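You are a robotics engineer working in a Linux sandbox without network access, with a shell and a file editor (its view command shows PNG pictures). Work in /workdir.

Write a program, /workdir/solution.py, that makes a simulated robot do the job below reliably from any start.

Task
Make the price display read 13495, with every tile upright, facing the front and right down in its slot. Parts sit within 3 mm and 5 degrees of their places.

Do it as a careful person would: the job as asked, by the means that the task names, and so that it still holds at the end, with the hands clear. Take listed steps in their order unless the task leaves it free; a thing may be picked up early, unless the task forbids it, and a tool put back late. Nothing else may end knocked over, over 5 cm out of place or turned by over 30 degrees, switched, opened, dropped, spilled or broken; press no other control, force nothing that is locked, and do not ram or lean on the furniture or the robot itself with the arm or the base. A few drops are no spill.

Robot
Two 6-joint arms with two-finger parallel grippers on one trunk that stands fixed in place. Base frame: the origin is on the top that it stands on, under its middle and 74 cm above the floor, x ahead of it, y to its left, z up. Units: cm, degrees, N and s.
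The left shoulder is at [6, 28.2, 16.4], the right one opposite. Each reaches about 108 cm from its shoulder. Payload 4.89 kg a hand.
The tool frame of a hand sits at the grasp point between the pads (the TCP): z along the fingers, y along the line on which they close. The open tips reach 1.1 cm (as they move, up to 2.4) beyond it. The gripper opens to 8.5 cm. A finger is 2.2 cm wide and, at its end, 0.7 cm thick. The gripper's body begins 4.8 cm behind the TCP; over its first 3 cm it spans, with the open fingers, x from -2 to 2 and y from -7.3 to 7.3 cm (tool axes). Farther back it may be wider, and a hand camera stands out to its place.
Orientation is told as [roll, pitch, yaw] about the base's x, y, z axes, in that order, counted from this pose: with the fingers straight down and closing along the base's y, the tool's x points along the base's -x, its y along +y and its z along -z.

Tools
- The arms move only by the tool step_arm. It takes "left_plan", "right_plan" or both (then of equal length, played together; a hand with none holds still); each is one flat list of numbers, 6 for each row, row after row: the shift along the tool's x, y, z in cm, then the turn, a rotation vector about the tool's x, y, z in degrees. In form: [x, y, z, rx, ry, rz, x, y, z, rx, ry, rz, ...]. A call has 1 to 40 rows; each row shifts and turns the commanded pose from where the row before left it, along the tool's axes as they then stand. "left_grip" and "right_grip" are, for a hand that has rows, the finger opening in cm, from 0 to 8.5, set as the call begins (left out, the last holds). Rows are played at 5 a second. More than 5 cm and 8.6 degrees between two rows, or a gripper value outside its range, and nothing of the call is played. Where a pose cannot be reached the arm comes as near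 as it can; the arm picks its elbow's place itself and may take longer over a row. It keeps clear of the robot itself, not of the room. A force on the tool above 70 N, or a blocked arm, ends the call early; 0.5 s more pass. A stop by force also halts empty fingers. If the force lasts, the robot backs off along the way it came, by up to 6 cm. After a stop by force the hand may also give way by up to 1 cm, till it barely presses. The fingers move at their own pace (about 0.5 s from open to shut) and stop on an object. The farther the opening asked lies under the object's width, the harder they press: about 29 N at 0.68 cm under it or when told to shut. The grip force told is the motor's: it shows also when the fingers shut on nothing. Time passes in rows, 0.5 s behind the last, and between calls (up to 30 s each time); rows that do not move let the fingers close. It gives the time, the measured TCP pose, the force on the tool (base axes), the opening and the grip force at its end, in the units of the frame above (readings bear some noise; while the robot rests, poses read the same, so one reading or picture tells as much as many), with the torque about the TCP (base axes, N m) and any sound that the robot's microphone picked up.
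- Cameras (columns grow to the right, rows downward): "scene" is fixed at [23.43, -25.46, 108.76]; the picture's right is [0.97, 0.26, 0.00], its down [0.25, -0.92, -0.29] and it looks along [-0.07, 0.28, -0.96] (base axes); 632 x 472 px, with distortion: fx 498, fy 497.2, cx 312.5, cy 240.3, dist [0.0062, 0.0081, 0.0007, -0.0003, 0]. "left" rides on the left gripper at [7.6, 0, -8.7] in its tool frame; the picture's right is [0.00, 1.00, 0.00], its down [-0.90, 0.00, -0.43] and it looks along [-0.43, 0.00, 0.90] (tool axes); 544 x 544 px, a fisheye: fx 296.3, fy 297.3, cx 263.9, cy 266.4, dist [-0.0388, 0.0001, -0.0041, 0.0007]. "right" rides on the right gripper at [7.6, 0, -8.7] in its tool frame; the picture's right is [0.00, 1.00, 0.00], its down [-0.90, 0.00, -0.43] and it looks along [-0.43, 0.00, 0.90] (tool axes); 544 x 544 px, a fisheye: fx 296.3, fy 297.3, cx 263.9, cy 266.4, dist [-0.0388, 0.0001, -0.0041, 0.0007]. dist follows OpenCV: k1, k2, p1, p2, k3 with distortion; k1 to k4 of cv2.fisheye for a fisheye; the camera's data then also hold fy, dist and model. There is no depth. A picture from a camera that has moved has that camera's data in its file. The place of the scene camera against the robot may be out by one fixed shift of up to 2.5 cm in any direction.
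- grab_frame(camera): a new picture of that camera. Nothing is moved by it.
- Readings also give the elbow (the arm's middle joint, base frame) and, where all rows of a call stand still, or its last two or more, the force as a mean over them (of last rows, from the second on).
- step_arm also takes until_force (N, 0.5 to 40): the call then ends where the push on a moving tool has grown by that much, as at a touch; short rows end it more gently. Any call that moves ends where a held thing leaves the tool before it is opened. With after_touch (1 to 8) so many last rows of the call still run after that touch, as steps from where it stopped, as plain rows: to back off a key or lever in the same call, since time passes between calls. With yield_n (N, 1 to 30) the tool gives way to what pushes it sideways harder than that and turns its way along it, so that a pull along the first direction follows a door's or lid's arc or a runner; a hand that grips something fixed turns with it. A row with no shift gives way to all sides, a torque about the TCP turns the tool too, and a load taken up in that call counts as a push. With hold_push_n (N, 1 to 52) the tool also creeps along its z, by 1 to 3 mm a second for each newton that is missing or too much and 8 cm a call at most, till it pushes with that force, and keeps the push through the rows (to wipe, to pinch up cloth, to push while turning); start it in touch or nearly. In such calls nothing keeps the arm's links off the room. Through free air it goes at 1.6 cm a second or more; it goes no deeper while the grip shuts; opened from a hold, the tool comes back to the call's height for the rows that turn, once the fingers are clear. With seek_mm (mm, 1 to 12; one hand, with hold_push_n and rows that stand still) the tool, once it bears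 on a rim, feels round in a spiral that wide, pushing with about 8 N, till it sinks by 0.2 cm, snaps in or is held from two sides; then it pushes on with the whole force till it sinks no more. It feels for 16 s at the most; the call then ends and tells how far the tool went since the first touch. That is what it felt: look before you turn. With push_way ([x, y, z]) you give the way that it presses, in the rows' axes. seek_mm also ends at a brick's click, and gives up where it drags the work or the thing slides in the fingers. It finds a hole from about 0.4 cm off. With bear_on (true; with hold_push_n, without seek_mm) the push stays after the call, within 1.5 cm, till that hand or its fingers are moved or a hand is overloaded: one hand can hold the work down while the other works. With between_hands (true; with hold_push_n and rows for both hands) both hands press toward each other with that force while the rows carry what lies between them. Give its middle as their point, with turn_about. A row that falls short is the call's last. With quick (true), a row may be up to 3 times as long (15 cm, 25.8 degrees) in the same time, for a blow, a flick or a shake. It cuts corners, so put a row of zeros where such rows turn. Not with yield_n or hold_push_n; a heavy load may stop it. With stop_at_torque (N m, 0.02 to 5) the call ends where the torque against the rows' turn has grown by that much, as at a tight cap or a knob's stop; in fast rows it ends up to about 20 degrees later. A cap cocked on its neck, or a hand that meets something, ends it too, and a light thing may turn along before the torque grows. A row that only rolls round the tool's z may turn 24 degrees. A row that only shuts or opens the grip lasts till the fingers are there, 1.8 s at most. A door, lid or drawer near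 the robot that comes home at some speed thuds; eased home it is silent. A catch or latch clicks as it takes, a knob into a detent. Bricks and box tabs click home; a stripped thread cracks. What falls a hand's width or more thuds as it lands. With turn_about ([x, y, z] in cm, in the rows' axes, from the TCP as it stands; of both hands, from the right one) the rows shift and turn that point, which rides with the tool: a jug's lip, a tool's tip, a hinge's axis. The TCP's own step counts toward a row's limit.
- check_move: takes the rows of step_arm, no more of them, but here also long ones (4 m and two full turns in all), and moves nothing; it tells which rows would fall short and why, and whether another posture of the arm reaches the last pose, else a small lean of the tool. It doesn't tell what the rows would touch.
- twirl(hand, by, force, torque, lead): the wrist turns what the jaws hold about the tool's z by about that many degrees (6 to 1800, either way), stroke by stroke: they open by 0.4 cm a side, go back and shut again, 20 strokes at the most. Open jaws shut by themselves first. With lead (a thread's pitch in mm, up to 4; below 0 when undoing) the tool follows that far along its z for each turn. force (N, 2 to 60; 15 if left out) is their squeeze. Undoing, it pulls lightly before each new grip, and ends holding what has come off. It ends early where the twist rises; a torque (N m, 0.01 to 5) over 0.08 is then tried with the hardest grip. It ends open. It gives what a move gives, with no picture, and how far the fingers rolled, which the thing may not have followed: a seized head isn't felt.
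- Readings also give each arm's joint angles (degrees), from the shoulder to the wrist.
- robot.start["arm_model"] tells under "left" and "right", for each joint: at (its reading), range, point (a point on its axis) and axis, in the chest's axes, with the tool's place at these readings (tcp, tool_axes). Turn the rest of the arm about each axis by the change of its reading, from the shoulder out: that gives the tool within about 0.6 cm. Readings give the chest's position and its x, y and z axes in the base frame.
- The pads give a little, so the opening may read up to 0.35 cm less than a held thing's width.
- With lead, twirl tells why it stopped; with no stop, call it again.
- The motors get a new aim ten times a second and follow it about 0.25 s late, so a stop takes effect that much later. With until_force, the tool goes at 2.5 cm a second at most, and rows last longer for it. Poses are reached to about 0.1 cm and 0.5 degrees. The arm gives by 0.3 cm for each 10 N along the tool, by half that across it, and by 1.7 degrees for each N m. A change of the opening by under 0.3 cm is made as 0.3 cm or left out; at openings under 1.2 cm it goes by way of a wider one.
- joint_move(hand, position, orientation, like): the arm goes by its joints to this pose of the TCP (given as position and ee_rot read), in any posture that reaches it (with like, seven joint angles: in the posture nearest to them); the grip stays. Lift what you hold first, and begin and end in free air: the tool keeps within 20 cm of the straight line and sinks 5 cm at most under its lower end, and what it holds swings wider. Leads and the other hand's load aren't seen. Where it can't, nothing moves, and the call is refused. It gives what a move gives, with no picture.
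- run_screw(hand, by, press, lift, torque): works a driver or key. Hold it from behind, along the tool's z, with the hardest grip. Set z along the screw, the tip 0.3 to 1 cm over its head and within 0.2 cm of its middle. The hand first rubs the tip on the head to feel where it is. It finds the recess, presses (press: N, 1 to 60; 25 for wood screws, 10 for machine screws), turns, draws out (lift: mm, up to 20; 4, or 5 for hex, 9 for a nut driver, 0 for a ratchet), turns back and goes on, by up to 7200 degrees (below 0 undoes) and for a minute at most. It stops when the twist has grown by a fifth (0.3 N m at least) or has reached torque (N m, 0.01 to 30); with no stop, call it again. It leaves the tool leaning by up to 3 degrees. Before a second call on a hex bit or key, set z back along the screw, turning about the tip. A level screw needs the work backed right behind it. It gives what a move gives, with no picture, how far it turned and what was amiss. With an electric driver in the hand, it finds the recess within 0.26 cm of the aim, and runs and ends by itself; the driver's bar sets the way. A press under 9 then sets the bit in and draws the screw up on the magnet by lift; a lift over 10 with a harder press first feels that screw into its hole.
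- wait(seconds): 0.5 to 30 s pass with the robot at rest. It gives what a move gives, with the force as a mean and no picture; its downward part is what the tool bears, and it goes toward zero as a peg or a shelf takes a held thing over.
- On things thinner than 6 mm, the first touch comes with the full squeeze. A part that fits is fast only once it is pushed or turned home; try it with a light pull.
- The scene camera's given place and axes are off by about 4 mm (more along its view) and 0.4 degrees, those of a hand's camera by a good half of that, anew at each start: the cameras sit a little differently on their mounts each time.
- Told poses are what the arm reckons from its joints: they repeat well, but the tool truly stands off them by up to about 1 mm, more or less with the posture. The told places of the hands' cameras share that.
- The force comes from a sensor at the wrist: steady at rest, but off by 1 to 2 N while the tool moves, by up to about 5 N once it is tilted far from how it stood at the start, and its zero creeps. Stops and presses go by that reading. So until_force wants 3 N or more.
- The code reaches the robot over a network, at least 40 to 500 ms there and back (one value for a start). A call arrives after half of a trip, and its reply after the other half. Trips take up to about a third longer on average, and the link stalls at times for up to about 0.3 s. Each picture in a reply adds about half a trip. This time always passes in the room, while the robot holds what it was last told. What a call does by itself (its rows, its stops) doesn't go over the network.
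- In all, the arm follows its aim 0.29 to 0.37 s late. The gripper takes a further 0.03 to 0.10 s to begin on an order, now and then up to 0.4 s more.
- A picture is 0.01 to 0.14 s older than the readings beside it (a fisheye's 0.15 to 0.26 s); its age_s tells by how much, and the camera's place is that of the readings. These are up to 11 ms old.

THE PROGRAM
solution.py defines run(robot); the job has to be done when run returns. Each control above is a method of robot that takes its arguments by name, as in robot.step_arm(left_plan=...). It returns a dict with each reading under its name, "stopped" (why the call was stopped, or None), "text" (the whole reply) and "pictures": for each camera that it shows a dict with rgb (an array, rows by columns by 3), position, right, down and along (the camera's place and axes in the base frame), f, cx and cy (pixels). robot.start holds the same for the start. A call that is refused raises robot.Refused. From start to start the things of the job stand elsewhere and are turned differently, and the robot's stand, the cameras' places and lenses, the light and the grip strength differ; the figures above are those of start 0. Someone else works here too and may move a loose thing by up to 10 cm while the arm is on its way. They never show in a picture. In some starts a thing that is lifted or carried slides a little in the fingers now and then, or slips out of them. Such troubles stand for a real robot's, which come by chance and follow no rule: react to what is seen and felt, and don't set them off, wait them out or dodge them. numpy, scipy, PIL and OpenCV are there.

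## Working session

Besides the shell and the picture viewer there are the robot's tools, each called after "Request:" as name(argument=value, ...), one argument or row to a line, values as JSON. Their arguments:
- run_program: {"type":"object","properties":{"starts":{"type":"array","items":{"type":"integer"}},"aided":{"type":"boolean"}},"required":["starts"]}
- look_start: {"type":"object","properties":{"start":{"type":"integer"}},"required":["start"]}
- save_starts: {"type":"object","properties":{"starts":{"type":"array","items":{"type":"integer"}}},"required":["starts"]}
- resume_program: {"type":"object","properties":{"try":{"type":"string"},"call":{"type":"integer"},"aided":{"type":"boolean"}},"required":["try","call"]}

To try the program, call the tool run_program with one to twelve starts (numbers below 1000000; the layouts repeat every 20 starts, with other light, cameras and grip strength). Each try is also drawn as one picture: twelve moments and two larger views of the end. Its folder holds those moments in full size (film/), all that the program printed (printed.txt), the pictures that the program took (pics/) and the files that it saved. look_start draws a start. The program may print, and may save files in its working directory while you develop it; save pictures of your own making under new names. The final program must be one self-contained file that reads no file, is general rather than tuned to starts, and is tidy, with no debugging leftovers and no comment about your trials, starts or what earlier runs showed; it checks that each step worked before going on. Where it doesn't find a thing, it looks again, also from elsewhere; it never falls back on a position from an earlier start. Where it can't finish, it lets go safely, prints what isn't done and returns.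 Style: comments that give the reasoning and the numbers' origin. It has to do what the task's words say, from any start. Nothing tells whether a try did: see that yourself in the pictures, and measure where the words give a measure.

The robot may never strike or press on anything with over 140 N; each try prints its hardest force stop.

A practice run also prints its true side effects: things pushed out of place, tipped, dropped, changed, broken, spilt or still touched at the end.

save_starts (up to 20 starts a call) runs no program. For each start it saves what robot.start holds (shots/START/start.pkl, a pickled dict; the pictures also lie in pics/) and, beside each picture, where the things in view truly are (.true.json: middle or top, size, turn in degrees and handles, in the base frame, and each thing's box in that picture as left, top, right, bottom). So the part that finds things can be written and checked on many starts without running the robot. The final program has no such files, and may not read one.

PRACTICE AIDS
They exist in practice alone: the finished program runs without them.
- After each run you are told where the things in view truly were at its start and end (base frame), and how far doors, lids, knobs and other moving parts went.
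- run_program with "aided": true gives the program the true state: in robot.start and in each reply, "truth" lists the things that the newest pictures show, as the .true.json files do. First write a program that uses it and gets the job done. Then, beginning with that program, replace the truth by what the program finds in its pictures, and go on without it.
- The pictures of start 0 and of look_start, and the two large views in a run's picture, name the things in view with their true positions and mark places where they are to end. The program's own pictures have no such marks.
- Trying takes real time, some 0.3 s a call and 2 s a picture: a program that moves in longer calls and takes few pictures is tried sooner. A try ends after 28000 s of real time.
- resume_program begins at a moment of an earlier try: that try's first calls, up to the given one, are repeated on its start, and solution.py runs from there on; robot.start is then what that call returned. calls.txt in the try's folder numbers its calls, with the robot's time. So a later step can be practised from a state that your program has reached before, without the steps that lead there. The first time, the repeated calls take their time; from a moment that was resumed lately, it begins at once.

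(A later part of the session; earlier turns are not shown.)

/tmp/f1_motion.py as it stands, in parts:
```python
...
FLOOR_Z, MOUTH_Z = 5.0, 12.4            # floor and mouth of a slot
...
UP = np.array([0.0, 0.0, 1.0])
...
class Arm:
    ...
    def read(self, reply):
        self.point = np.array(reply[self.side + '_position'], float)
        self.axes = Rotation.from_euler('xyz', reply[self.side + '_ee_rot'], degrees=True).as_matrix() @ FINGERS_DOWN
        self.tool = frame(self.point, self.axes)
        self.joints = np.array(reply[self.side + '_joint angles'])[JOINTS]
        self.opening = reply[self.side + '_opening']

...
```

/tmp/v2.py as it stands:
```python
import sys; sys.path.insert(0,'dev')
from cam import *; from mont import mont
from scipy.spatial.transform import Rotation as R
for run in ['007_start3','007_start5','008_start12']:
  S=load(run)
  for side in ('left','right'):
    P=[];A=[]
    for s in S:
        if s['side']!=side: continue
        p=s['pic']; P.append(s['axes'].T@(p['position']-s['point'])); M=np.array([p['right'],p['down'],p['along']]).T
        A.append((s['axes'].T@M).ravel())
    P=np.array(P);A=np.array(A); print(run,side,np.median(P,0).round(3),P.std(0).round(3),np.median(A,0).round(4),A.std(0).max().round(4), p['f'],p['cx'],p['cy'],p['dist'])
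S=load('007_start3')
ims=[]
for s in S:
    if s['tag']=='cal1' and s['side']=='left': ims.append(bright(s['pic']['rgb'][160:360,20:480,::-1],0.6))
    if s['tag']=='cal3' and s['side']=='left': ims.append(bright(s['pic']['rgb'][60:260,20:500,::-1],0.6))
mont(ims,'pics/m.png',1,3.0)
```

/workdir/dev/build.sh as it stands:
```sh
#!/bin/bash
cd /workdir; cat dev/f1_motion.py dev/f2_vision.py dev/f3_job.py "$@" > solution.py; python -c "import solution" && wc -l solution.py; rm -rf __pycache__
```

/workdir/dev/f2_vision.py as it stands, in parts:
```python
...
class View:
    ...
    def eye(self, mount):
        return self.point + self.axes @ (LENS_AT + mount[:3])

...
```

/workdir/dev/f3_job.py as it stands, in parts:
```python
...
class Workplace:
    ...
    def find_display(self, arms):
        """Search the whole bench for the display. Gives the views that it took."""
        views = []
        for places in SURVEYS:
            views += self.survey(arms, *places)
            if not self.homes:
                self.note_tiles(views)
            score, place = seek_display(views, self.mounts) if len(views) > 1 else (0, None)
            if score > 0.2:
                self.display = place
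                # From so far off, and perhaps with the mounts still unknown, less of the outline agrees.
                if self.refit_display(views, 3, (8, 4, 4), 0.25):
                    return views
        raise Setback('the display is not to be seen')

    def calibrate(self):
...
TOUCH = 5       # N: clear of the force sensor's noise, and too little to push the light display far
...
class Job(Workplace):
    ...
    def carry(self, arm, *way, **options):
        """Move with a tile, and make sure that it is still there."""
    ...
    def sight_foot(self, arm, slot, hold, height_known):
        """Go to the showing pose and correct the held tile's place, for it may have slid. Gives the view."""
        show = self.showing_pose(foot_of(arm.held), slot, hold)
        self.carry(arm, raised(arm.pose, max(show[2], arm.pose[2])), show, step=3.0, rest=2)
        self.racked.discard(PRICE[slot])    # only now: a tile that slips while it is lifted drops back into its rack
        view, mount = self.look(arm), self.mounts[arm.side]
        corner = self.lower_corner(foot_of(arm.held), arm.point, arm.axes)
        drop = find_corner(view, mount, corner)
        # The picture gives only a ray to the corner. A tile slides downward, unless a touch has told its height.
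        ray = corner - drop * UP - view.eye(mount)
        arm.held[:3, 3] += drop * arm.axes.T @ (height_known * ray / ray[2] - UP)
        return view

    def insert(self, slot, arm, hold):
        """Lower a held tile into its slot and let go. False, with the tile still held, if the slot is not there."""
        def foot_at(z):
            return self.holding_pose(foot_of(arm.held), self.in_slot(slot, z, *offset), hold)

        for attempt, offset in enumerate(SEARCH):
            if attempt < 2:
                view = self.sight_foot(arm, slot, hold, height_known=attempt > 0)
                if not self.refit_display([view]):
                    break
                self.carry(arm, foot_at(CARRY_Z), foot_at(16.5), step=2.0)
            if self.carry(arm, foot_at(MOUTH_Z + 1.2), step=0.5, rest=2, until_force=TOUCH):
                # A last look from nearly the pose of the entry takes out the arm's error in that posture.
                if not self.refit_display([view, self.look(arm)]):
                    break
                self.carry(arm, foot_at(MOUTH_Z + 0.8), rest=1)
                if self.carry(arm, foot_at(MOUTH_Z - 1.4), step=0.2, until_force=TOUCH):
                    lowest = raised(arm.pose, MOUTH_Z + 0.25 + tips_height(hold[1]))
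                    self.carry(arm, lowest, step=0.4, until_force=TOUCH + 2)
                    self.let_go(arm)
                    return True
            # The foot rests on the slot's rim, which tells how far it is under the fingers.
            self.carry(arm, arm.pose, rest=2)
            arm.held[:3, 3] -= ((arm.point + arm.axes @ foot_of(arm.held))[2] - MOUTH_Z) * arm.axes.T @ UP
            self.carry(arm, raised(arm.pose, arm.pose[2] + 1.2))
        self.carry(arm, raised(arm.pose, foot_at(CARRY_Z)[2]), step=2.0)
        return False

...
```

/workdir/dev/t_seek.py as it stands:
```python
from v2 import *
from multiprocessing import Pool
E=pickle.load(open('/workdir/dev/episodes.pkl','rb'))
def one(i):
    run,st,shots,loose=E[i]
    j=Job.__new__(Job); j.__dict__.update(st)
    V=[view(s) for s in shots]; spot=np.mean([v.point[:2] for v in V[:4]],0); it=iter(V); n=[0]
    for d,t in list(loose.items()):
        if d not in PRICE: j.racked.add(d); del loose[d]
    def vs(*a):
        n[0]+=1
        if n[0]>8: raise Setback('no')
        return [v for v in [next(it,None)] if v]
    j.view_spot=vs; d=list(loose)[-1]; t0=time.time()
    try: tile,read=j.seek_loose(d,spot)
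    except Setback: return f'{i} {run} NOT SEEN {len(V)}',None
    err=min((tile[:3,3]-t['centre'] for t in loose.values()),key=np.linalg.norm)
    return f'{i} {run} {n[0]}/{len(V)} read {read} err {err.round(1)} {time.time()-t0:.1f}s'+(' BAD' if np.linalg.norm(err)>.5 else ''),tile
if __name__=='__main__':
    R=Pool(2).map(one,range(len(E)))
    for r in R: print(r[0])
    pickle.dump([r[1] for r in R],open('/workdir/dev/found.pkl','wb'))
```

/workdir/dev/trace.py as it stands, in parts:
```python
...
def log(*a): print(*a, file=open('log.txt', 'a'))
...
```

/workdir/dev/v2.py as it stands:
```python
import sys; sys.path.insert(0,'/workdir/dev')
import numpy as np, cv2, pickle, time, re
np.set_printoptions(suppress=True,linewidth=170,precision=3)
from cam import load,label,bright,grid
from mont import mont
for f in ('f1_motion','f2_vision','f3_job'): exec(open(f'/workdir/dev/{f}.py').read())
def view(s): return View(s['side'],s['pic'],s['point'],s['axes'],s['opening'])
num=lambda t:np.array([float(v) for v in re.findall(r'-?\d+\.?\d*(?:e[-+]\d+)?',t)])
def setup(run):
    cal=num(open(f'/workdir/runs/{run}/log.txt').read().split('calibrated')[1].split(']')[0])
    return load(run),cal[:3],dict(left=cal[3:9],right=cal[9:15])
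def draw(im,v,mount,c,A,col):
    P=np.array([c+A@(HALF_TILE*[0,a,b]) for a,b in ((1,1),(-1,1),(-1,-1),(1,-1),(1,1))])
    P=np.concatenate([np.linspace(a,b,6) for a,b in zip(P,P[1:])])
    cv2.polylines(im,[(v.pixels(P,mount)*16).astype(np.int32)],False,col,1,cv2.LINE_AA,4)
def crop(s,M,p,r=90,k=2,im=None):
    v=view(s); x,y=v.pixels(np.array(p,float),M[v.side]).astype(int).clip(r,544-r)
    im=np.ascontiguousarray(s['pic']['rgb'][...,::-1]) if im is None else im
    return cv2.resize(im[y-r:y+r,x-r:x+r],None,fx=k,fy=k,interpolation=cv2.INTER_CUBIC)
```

```bash
cd /workdir; cut -c1-200 runs/017_start41/log.txt | grep -v "view_spot\|park \|fitted"
```

```text
calibrated [23.6   6.96 91.32 -0.08  0.2   0.21 -0.08 -0.1  -0.01 -0.29 -0.08 -0.06 -0.07 -0.06 -0.49] 1 0
move left face_display [  43.59    7.42   24.   -168.68  -40.      0.  ] -> [43.6   7.44 24.04] [0.1, -39.7, -168.5] F [1.2, -0.9, 0.8] op 2.0 t 159.6   
refit [-0.05  0.01  0.15] [23.55  6.97 91.47] share 0.59
heights {0: -0.04}
read tile None
found None [[0.65, 0.02, -0.76], [0.76, 0.02, 0.65], [0.02, -1.0, 0.0], [30.84, 20.33, 1.99]]
move left draw_clear [  29.86   20.31   24.   -180.      0.      0.  ] -> [29.86 20.34 24.03] [0.1, -0.1, -180.0] F [0.5, 0.1, -0.3] op 0.0 t 190.1   
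move left draw_clear [  29.86   20.31    7.14 -180.      0.      0.  ] -> [29.8  20.29  7.18] [0.1, -0.2, 180.0] F [0.0, 0.1, 0.1] op 0.0 t 192.8   
move left draw_clear [  29.86   20.31    2.64 -180.      0.      0.  ] -> [29.83 20.31  4.99] [0.1, -0.1, -180.0] F [0.2, 0.2, 1.0] op 0.0 t 195.6 stopped in row 10 (left hand): the force  
move left draw_clear [  30.09   11.31    4.98 -180.      0.      0.  ] -> [30.04 11.35  4.53] [0.1, -0.2, -180.0] F [-0.7, 0.2, 1.1] op 0.0 t 199.5   
=== drag
move left draw_clear [  30.09   11.31   24.   -180.      0.      0.  ] -> [30.08 11.34 23.54] [0.1, -0.1, -180.0] F [0.1, 0.0, -0.5] op 0.0 t 202.4   
SETBACK the fingers had no room beside tile 3
move left face_display [  43.55    7.49   24.   -168.53  -40.      0.  ] -> [43.66  7.53 23.69] [-0.2, -40.0, -168.5] F [1.4, -0.8, 1.1] op 0.0 t 205.0   
refit [ 0.03 -0.    0.03] [23.58  6.97 91.5 ] share 0.66
heights {0: -0.04}
read tile None
found None [[0.68, 0.11, -0.72], [-0.71, -0.12, -0.69], [-0.16, 0.99, -0.0], [31.49, 12.75, 2.12]]
=== pickup left [ 34.4   9.7   4.4 -81.   -0.1 -46.1] 0.4
move left take_fallen [ 40.76  10.72  24.   -80.96  -0.15 -46.14] -> [40.74 10.73 24.05] [-46.3, 0.0, -80.8] F [1.8, -1.4, 1.2] op 1.96 t 237.4   
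move left take_fallen [ 37.92  10.25   7.84 -80.96  -0.15 -46.14] -> [37.91 10.29  7.88] [-46.3, 0.0, -80.9] F [2.5, -1.4, 1.3] op 1.96 t 240.1   
move left take_fallen [ 34.36   9.67   4.38 -80.96  -0.15 -46.14] -> [34.41  9.69  4.41] [-46.3, 0.0, -80.8] F [2.2, -1.3, 1.3] op 1.96 t 244.4   
move left close_on [ 34.36   9.67   4.38 -80.96  -0.15 -46.14] -> [34.35  9.68  4.51] [-46.5, 0.4, -80.5] F [-0.8, -2.0, 5.1] op 0.39 t 246.2   
move left take_fallen [ 34.36   9.67   6.88 -80.96  -0.15 -46.14] -> [34.39  9.69  6.95] [-46.2, 0.0, -80.8] F [1.4, -1.4, 0.5] op 0.39 t 248.1   
move left take_fallen [ 34.36   9.67  26.   -80.96  -0.15 -46.14] -> [34.4   9.72 26.02] [-46.3, 0.0, -80.8] F [2.2, -1.4, 0.6] op 0.39 t 251.0   
move left meet [ 39.05  -0.1   32.83 -65.   -44.94   0.  ] -> [39.04 -0.09 32.9 ] [0.1, -44.9, -65.3] F [1.2, -0.7, -1.3] op 0.39 t 254.8   
move right meet [  49.52   -8.35   40.03 -155.      0.    -44.97] -> [49.33 -8.38 40.08] [-45.2, -0.1, -154.8] F [0.0, -0.7, 0.9] op 2.97 t 262.0   
meet read_held [  47.   -3.   34. -155.    0.  -45.]
move right read_held [  47.13   -3.23   34.37 -155.      0.    -44.97] -> [47.08 -3.22 34.31] [-45.2, -0.1, -154.8] F [0.2, -1.1, 1.2] op 2.97 t 263.7   
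read tile 3
move right read_held [  49.52   -8.35   40.03 -155.      0.    -44.97] -> [49.51 -8.37 40.07] [-44.9, -0.2, -155.1] F [-0.2, -0.3, 0.9] op 2.97 t 265.4   
move left meet [ 39.    -0.11  32.83 -90.   -44.94  -0.  ] -> [39.   -0.06 32.87] [0.0, -45.0, -89.8] F [2.2, -1.8, -0.6] op 0.39 t 274.9   
move right meet [ 39.    -8.55  36.56  90.   -44.97   0.  ] -> [39.06 -8.61 36.52] [-0.6, -44.8, 90.3] F [0.4, 0.3, 0.1] op 2.97 t 280.5   
meet pass_on [ 39.  -3.  31.  90. -45.   0.]
move right pass_on [ 39.    -6.08  34.08  90.   -44.97   0.  ] -> [39.02 -6.07 33.98] [0.6, -44.8, 89.5] F [0.4, -0.1, 0.7] op 2.97 t 281.6   
move left pass_on [ 39.    -0.11  32.83 -90.   -44.94  -0.  ] -> [38.99 -0.06 32.87] [0.0, -45.0, -89.8] F [2.3, -1.5, -0.8] op 0.39 t 282.8   
move right pass_on [ 39.    -2.9   30.9   90.   -44.97   0.  ] -> [39.04 -2.89 30.85] [-0.1, -45.2, 89.9] F [0.6, 0.4, 0.3] op 2.97 t 285.7   
move right close_on [ 39.    -2.9   30.9   90.   -44.97   0.  ] -> [39.04 -2.91 30.85] [0.0, -45.2, 89.9] F [0.5, -0.6, 0.2] op 0.39 t 287.4   
move left pass_on [ 39.    -0.11  32.83 -90.   -44.94  -0.  ] -> [39.05 -0.11 32.81] [0.0, -44.9, -90.3] F [2.1, -1.6, -0.4] op 2.0 t 288.9   
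move left pass_on [ 39.     6.95  39.91 -90.   -44.94  -0.  ] -> [38.99  6.92 39.9 ] [0.1, -44.9, -90.3] F [2.1, -1.5, -1.0] op 2.0 t 290.9   
passed right [[-0.0, -1.0, 0.0], [-1.0, 0.0, 0.0], [-0.0, 0.0, -1.0], [-0.1, 0.0, 4.1]]
move right bring [26.68  3.34 27.07 91.5   0.    0.  ] -> [26.7   3.29 27.04] [-0.1, 0.4, 91.4] F [-0.6, 0.5, 0.0] op 0.39 t 298.4   
move right sight_foot [26.68  3.34 27.07 91.5   0.    0.  ] -> [26.71  3.3  27.05] [0.2, -0.1, 91.5] F [-0.5, 0.0, 0.2] op 0.39 t 300.1   
drop -1.13
refit [-0.08  0.04  0.26] [23.5   7.01 91.76] share 0.83
move right insert [23.81  3.3  24.45 91.76  0.    0.  ] -> [23.81  3.33 24.42] [-0.1, 0.3, 91.9] F [-0.5, 0.2, 0.7] op 0.39 t 302.2   
move right insert [23.81  3.3  21.55 91.76  0.    0.  ] -> [23.79  3.34 21.59] [0.0, -0.1, 91.9] F [-0.4, 0.4, 0.8] op 0.39 t 304.7   
refit [-0.02 -0.    0.04] [23.48  7.   91.8 ] share 0.85
move right insert [23.79  3.29 21.15 91.8   0.    0.  ] -> [23.81  3.35 21.52] [0.0, -0.3, 92.0] F [-0.8, -2.0, 9.1] op 0.39 t 306.5   
move right insert [23.79  3.29 18.95 91.8   0.    0.  ] -> [23.8   3.35 21.52] [0.0, -0.2, 91.9] F [-0.5, 0.3, 1.9] op 0.39 t 307.8 stopped in row 2 (right hand): the force  
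BLOCKED
move right insert [23.79  3.29 21.15 91.8   0.    0.  ] -> [23.8   3.33 21.53] [0.0, -0.2, 91.9] F [-0.5, 0.2, 1.6] op 0.39 t 309.3   
move right insert [23.79  3.29 22.35 91.8   0.    0.  ] -> [23.72  3.23 22.5 ] [0.0, -0.1, 91.9] F [-0.6, 0.2, -0.3] op 0.39 t 310.4   
move right sight_foot [26.59  3.39 27.13 91.8   0.    0.  ] -> [26.63  3.41 27.21] [-0.1, 0.2, 91.5] F [-1.2, 0.3, 0.4] op 0.39 t 312.3   
drop -1.23
refit [ 0.01  0.02 -0.07] [23.48  7.03 91.72] share 0.75
move right insert [23.8   3.   25.63 91.72  0.    0.  ] -> [23.82  2.99 25.65] [0.0, 0.2, 91.5] F [-0.9, 0.7, 0.9] op 0.39 t 314.4   
move right insert [23.8   3.   22.73 91.72  0.    0.  ] -> [23.83  2.97 22.79] [-0.1, 0.2, 91.5] F [-1.0, 0.7, 0.7] op 0.39 t 317.0   
refit [ 0.   -0.03  0.01] [23.49  7.   91.73] share 0.84
move right insert [23.81  2.97 22.33 91.73  0.    0.  ] -> [23.82  2.98 22.37] [0.0, 0.2, 91.5] F [-1.0, 0.3, 1.0] op 0.39 t 318.9   
move right insert [23.81  2.97 20.13 91.73  0.    0.  ] -> [23.81  2.94 20.21] [0.1, -0.2, 92.0] F [-0.6, 0.7, 0.5] op 0.39 t 322.0   
move right insert [23.81  2.97 15.05 91.73  0.    0.  ] -> [23.79  3.05 15.69] [0.0, -0.2, 92.0] F [-0.1, 0.8, 0.3] op 0.39 t 325.6 stopped in row 13 (right hand): the forc  
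move right let_go [23.81  2.97 15.69 91.73  0.    0.  ] -> [23.83  2.98 15.72] [0.0, -0.2, 92.0] F [-0.2, 0.5, 0.4] op 2.0 t 327.3   
move right let_go [23.81  2.97 22.   91.73  0.    0.  ] -> [23.79  2.94 22.05] [0.0, -0.2, 92.0] F [-0.4, -0.2, 0.3] op 2.0 t 329.2   
lowered
move right face_display [ 43.48   7.6   24.   171.73 -40.     0.  ] -> [43.49  7.58 24.02] [-0.1, -40.0, 171.8] F [-1.3, -0.7, 1.8] op 2.0 t 333.0   
refit [0.01 0.   0.16] [23.49  7.   91.89] share 0.72
heights {0: -0.02, 1: -0.01}
```

```bash
cd /workdir && grep -h "^drop" runs/015*/log.txt runs/016*/log.txt | awk '{print $2}' | sort -n | tr '\n' ' '; python - <<'E'
p='/workdir/dev/f3_job.py'; s=open(p).read()
old=s[s.index("        # The picture gives only a ray to the corner."):s.index("        return view\n\n    def insert")]
new='''        # The picture gives only a ray to the corner. A tile slides downward, unless a touch has told its height;
        # one that seems to have risen was gripped off its middle.
        ray, aside = corner - drop * UP - view.eye(mount), height_known or drop < -0.5
        arm.held[:3, 3] += drop * arm.axes.T @ (aside * ray / ray[2] - UP)
'''
s=s.replace(old,new)
old='''                self.carry(arm, foot_at(MOUTH_Z + 0.8), rest=1)
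                if self.carry(arm, foot_at(MOUTH_Z - 1.4), step=0.2, until_force=TOUCH):'''
new='''                if self.carry(arm, foot_at(MOUTH_Z + 0.9), foot_at(MOUTH_Z - 1.4), step=0.2, until_force=TOUCH):'''
assert old in s
s=s.replace(old,new)
open(p,'w').write(s)
E
echo; cd dev; python mkresume.py 016_start45 58 3; cd ..; dev/build.sh dev/trace.py dev/e_resume.py
```

```text
-0.6 -0.48 -0.43 -0.4 -0.35 -0.33 -0.25 -0.23 -0.2 -0.2 -0.2 -0.2 -0.18 -0.18 -0.18 -0.18 -0.15 -0.15 -0.13 -0.13 -0.13 -0.13 -0.13 -0.13 -0.1 -0.1 -0.1 -0.1 -0.1 -0.1 -0.08 -0.08 -0.08 -0.08 -0.08 -0.05 -0.05 -0.05 -0.05 -0.05 -0.03 -0.03 -0.0 -0.0 -0.0 -0.0 0.02 0.02 0.02 0.02 0.02 0.02 0.05 0.05 0.05 0.07 0.07 0.07 0.1 0.1 0.12 0.12 0.12 0.15 0.15 0.17 0.2 0.22 0.25 0.25 0.25 0.27 0.3 0.35 0.35 0.4 0.42 0.5 0.52 0.57 0.77 1.0 1.12 1.52 1.8 2.15 2.37 2.5 
016_start45 call 61
1464 solution.py
```

Request:
resume_program(
  try="016_start45",
  call=61,
  aided=true,
)

```text
start 45: the program ran to its end; ended at 301 s after 63 calls; force stops 0; side effects: none; picture: runs/018_start45/film.png
truly, at the start (base frame, cm): price display middle [24.4, -1.2, 6.2], turned 77.0 degrees; digit one tile middle [38.8, 9.7, 5.8], turned 90.0 degrees; digit three tile middle [39.2, 32.2, 5.8], turned 90.0 degrees; digit four tile middle [39.2, -17.3, 5.8], turned 90.0 degrees; digit nine tile middle [39.2, -32.3, 5.8], turned 90.0 degrees; digit five tile middle [38.8, 24.7, 5.8], turned 90.0 degrees; digit eight tile middle [38.8, 17.2, 5.8], turned 90.0 degrees; digit two tile middle [39.2, -24.8, 5.8], turned 90.0 degrees; digit seven tile middle [38.8, -9.7, 5.8], turned 90.0 degrees
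truly, at the end (base frame, cm): price display middle [24.4, -1.2, 6.2], turned 77.0 degrees; digit one tile middle [22.3, -11.1, 10.0], turned 77.0 degrees; digit three tile middle [23.8, -4.9, 10.0], turned 77.0 degrees; digit four tile middle [39.2, -17.3, 5.8], turned 90.0 degrees; digit nine tile middle [39.2, -32.3, 5.8], turned 90.0 degrees; digit five tile middle [38.8, 24.7, 5.8], turned 90.0 degrees; digit seven tile middle [38.8, -9.7, 5.8], turned 90.0 degrees; digit two tile middle [39.2, -24.8, 5.8], turned 90.0 degrees; digit eight tile middle [38.8, 17.2, 5.8], turned 90.0 degrees
Setback: the fingers had no room beside tile 3
Done
```

```bash
cd /workdir && cat > dev/rs.sh <<'E'
#!/bin/bash
d=$(ls -d /workdir/runs/* | sort | tail -1); cut -c1-${1:-170} $d/log.txt | grep "^found\|SETBACK\|===\|draw_clear\|close_on\|^passed\|^drop\|BLOCKED\|lowered\|NOT IN\|MISS\|^heights\|put back\|pressed"
E
chmod +x dev/rs.sh; dev/rs.sh; cd dev; python mkresume.py 016_start43 117 9; cd ..; dev/build.sh dev/trace.py dev/e_resume.py
```

```text
heights {0: 0.0}
found None [[0.7, -0.0, -0.71], [0.71, 0.01, 0.7], [0.01, -1.0, 0.01], [36.06, 15.59, 2.33]]
move left draw_clear [  35.13   15.57   24.   -180.      0.      0.  ] -> [35.08 15.58 24.02] [0.0, -0.2, 179.9] F [0.9, 0.4, 0.6] op 0.0 t 175.1   
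move left draw_clear [  35.13   15.57    7.42 -180.      0.      0.  ] -> [35.19 15.55  7.41] [0.0, -0.2, 180.0] F [0.2, 0.8, 1.5] op 0.0 t 177.7   
move left draw_clear [  35.13   15.57    2.92 -180.      0.      0.  ] -> [35.14 15.54  5.19] [0.0, -0.2, 179.9] F [0.4, -0.3, 0.7] op 0.0 t 180.2 stopped in row 10 (left
move left draw_clear [  35.13    1.07    5.18 -180.      0.      0.  ] -> [35.24  1.08  4.56] [0.0, -0.2, 180.0] F [-0.1, 0.1, 4.8] op 0.0 t 185.6  MISS 
=== drag
move left draw_clear [  35.24    1.08   24.   -180.      0.      0.  ] -> [35.12  1.12 23.78] [0.0, 0.4, 180.0] F [0.5, 0.2, -0.3] op 0.0 t 188.4   
SETBACK the fingers had no room beside tile 3
heights {0: 0.0}
found None [[0.49, 0.18, -0.85], [0.81, 0.28, 0.52], [0.33, -0.94, -0.0], [35.73, 3.1, 1.81]]
=== pickup left [ 39.3   0.6   3.8 -70.3   0.2 -43.7] 0.4
move left close_on [ 39.3    0.64   3.78 -70.31   0.24 -43.66] -> [39.3   0.61  4.16] [-44.7, 0.0, -70.1] F [1.3, 2.1, 12.8] op 0.56 t 230.3   
move right close_on [ 44.    -2.91  30.89  90.   -45.22  -0.  ] -> [44.   -2.93 30.83] [0.0, -45.0, 90.1] F [-0.1, -0.7, 0.0] op 0.4 t 270.4   
passed right [[-0.0, -1.0, 0.0], [-1.0, -0.0, -0.0], [0.0, -0.0, -1.0], [-0.1, 0.0, 4.0]]
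drop -0.55
lowered
heights {0: -0.03, 1: -0.03}
016_start43 call 115
1464 solution.py
```

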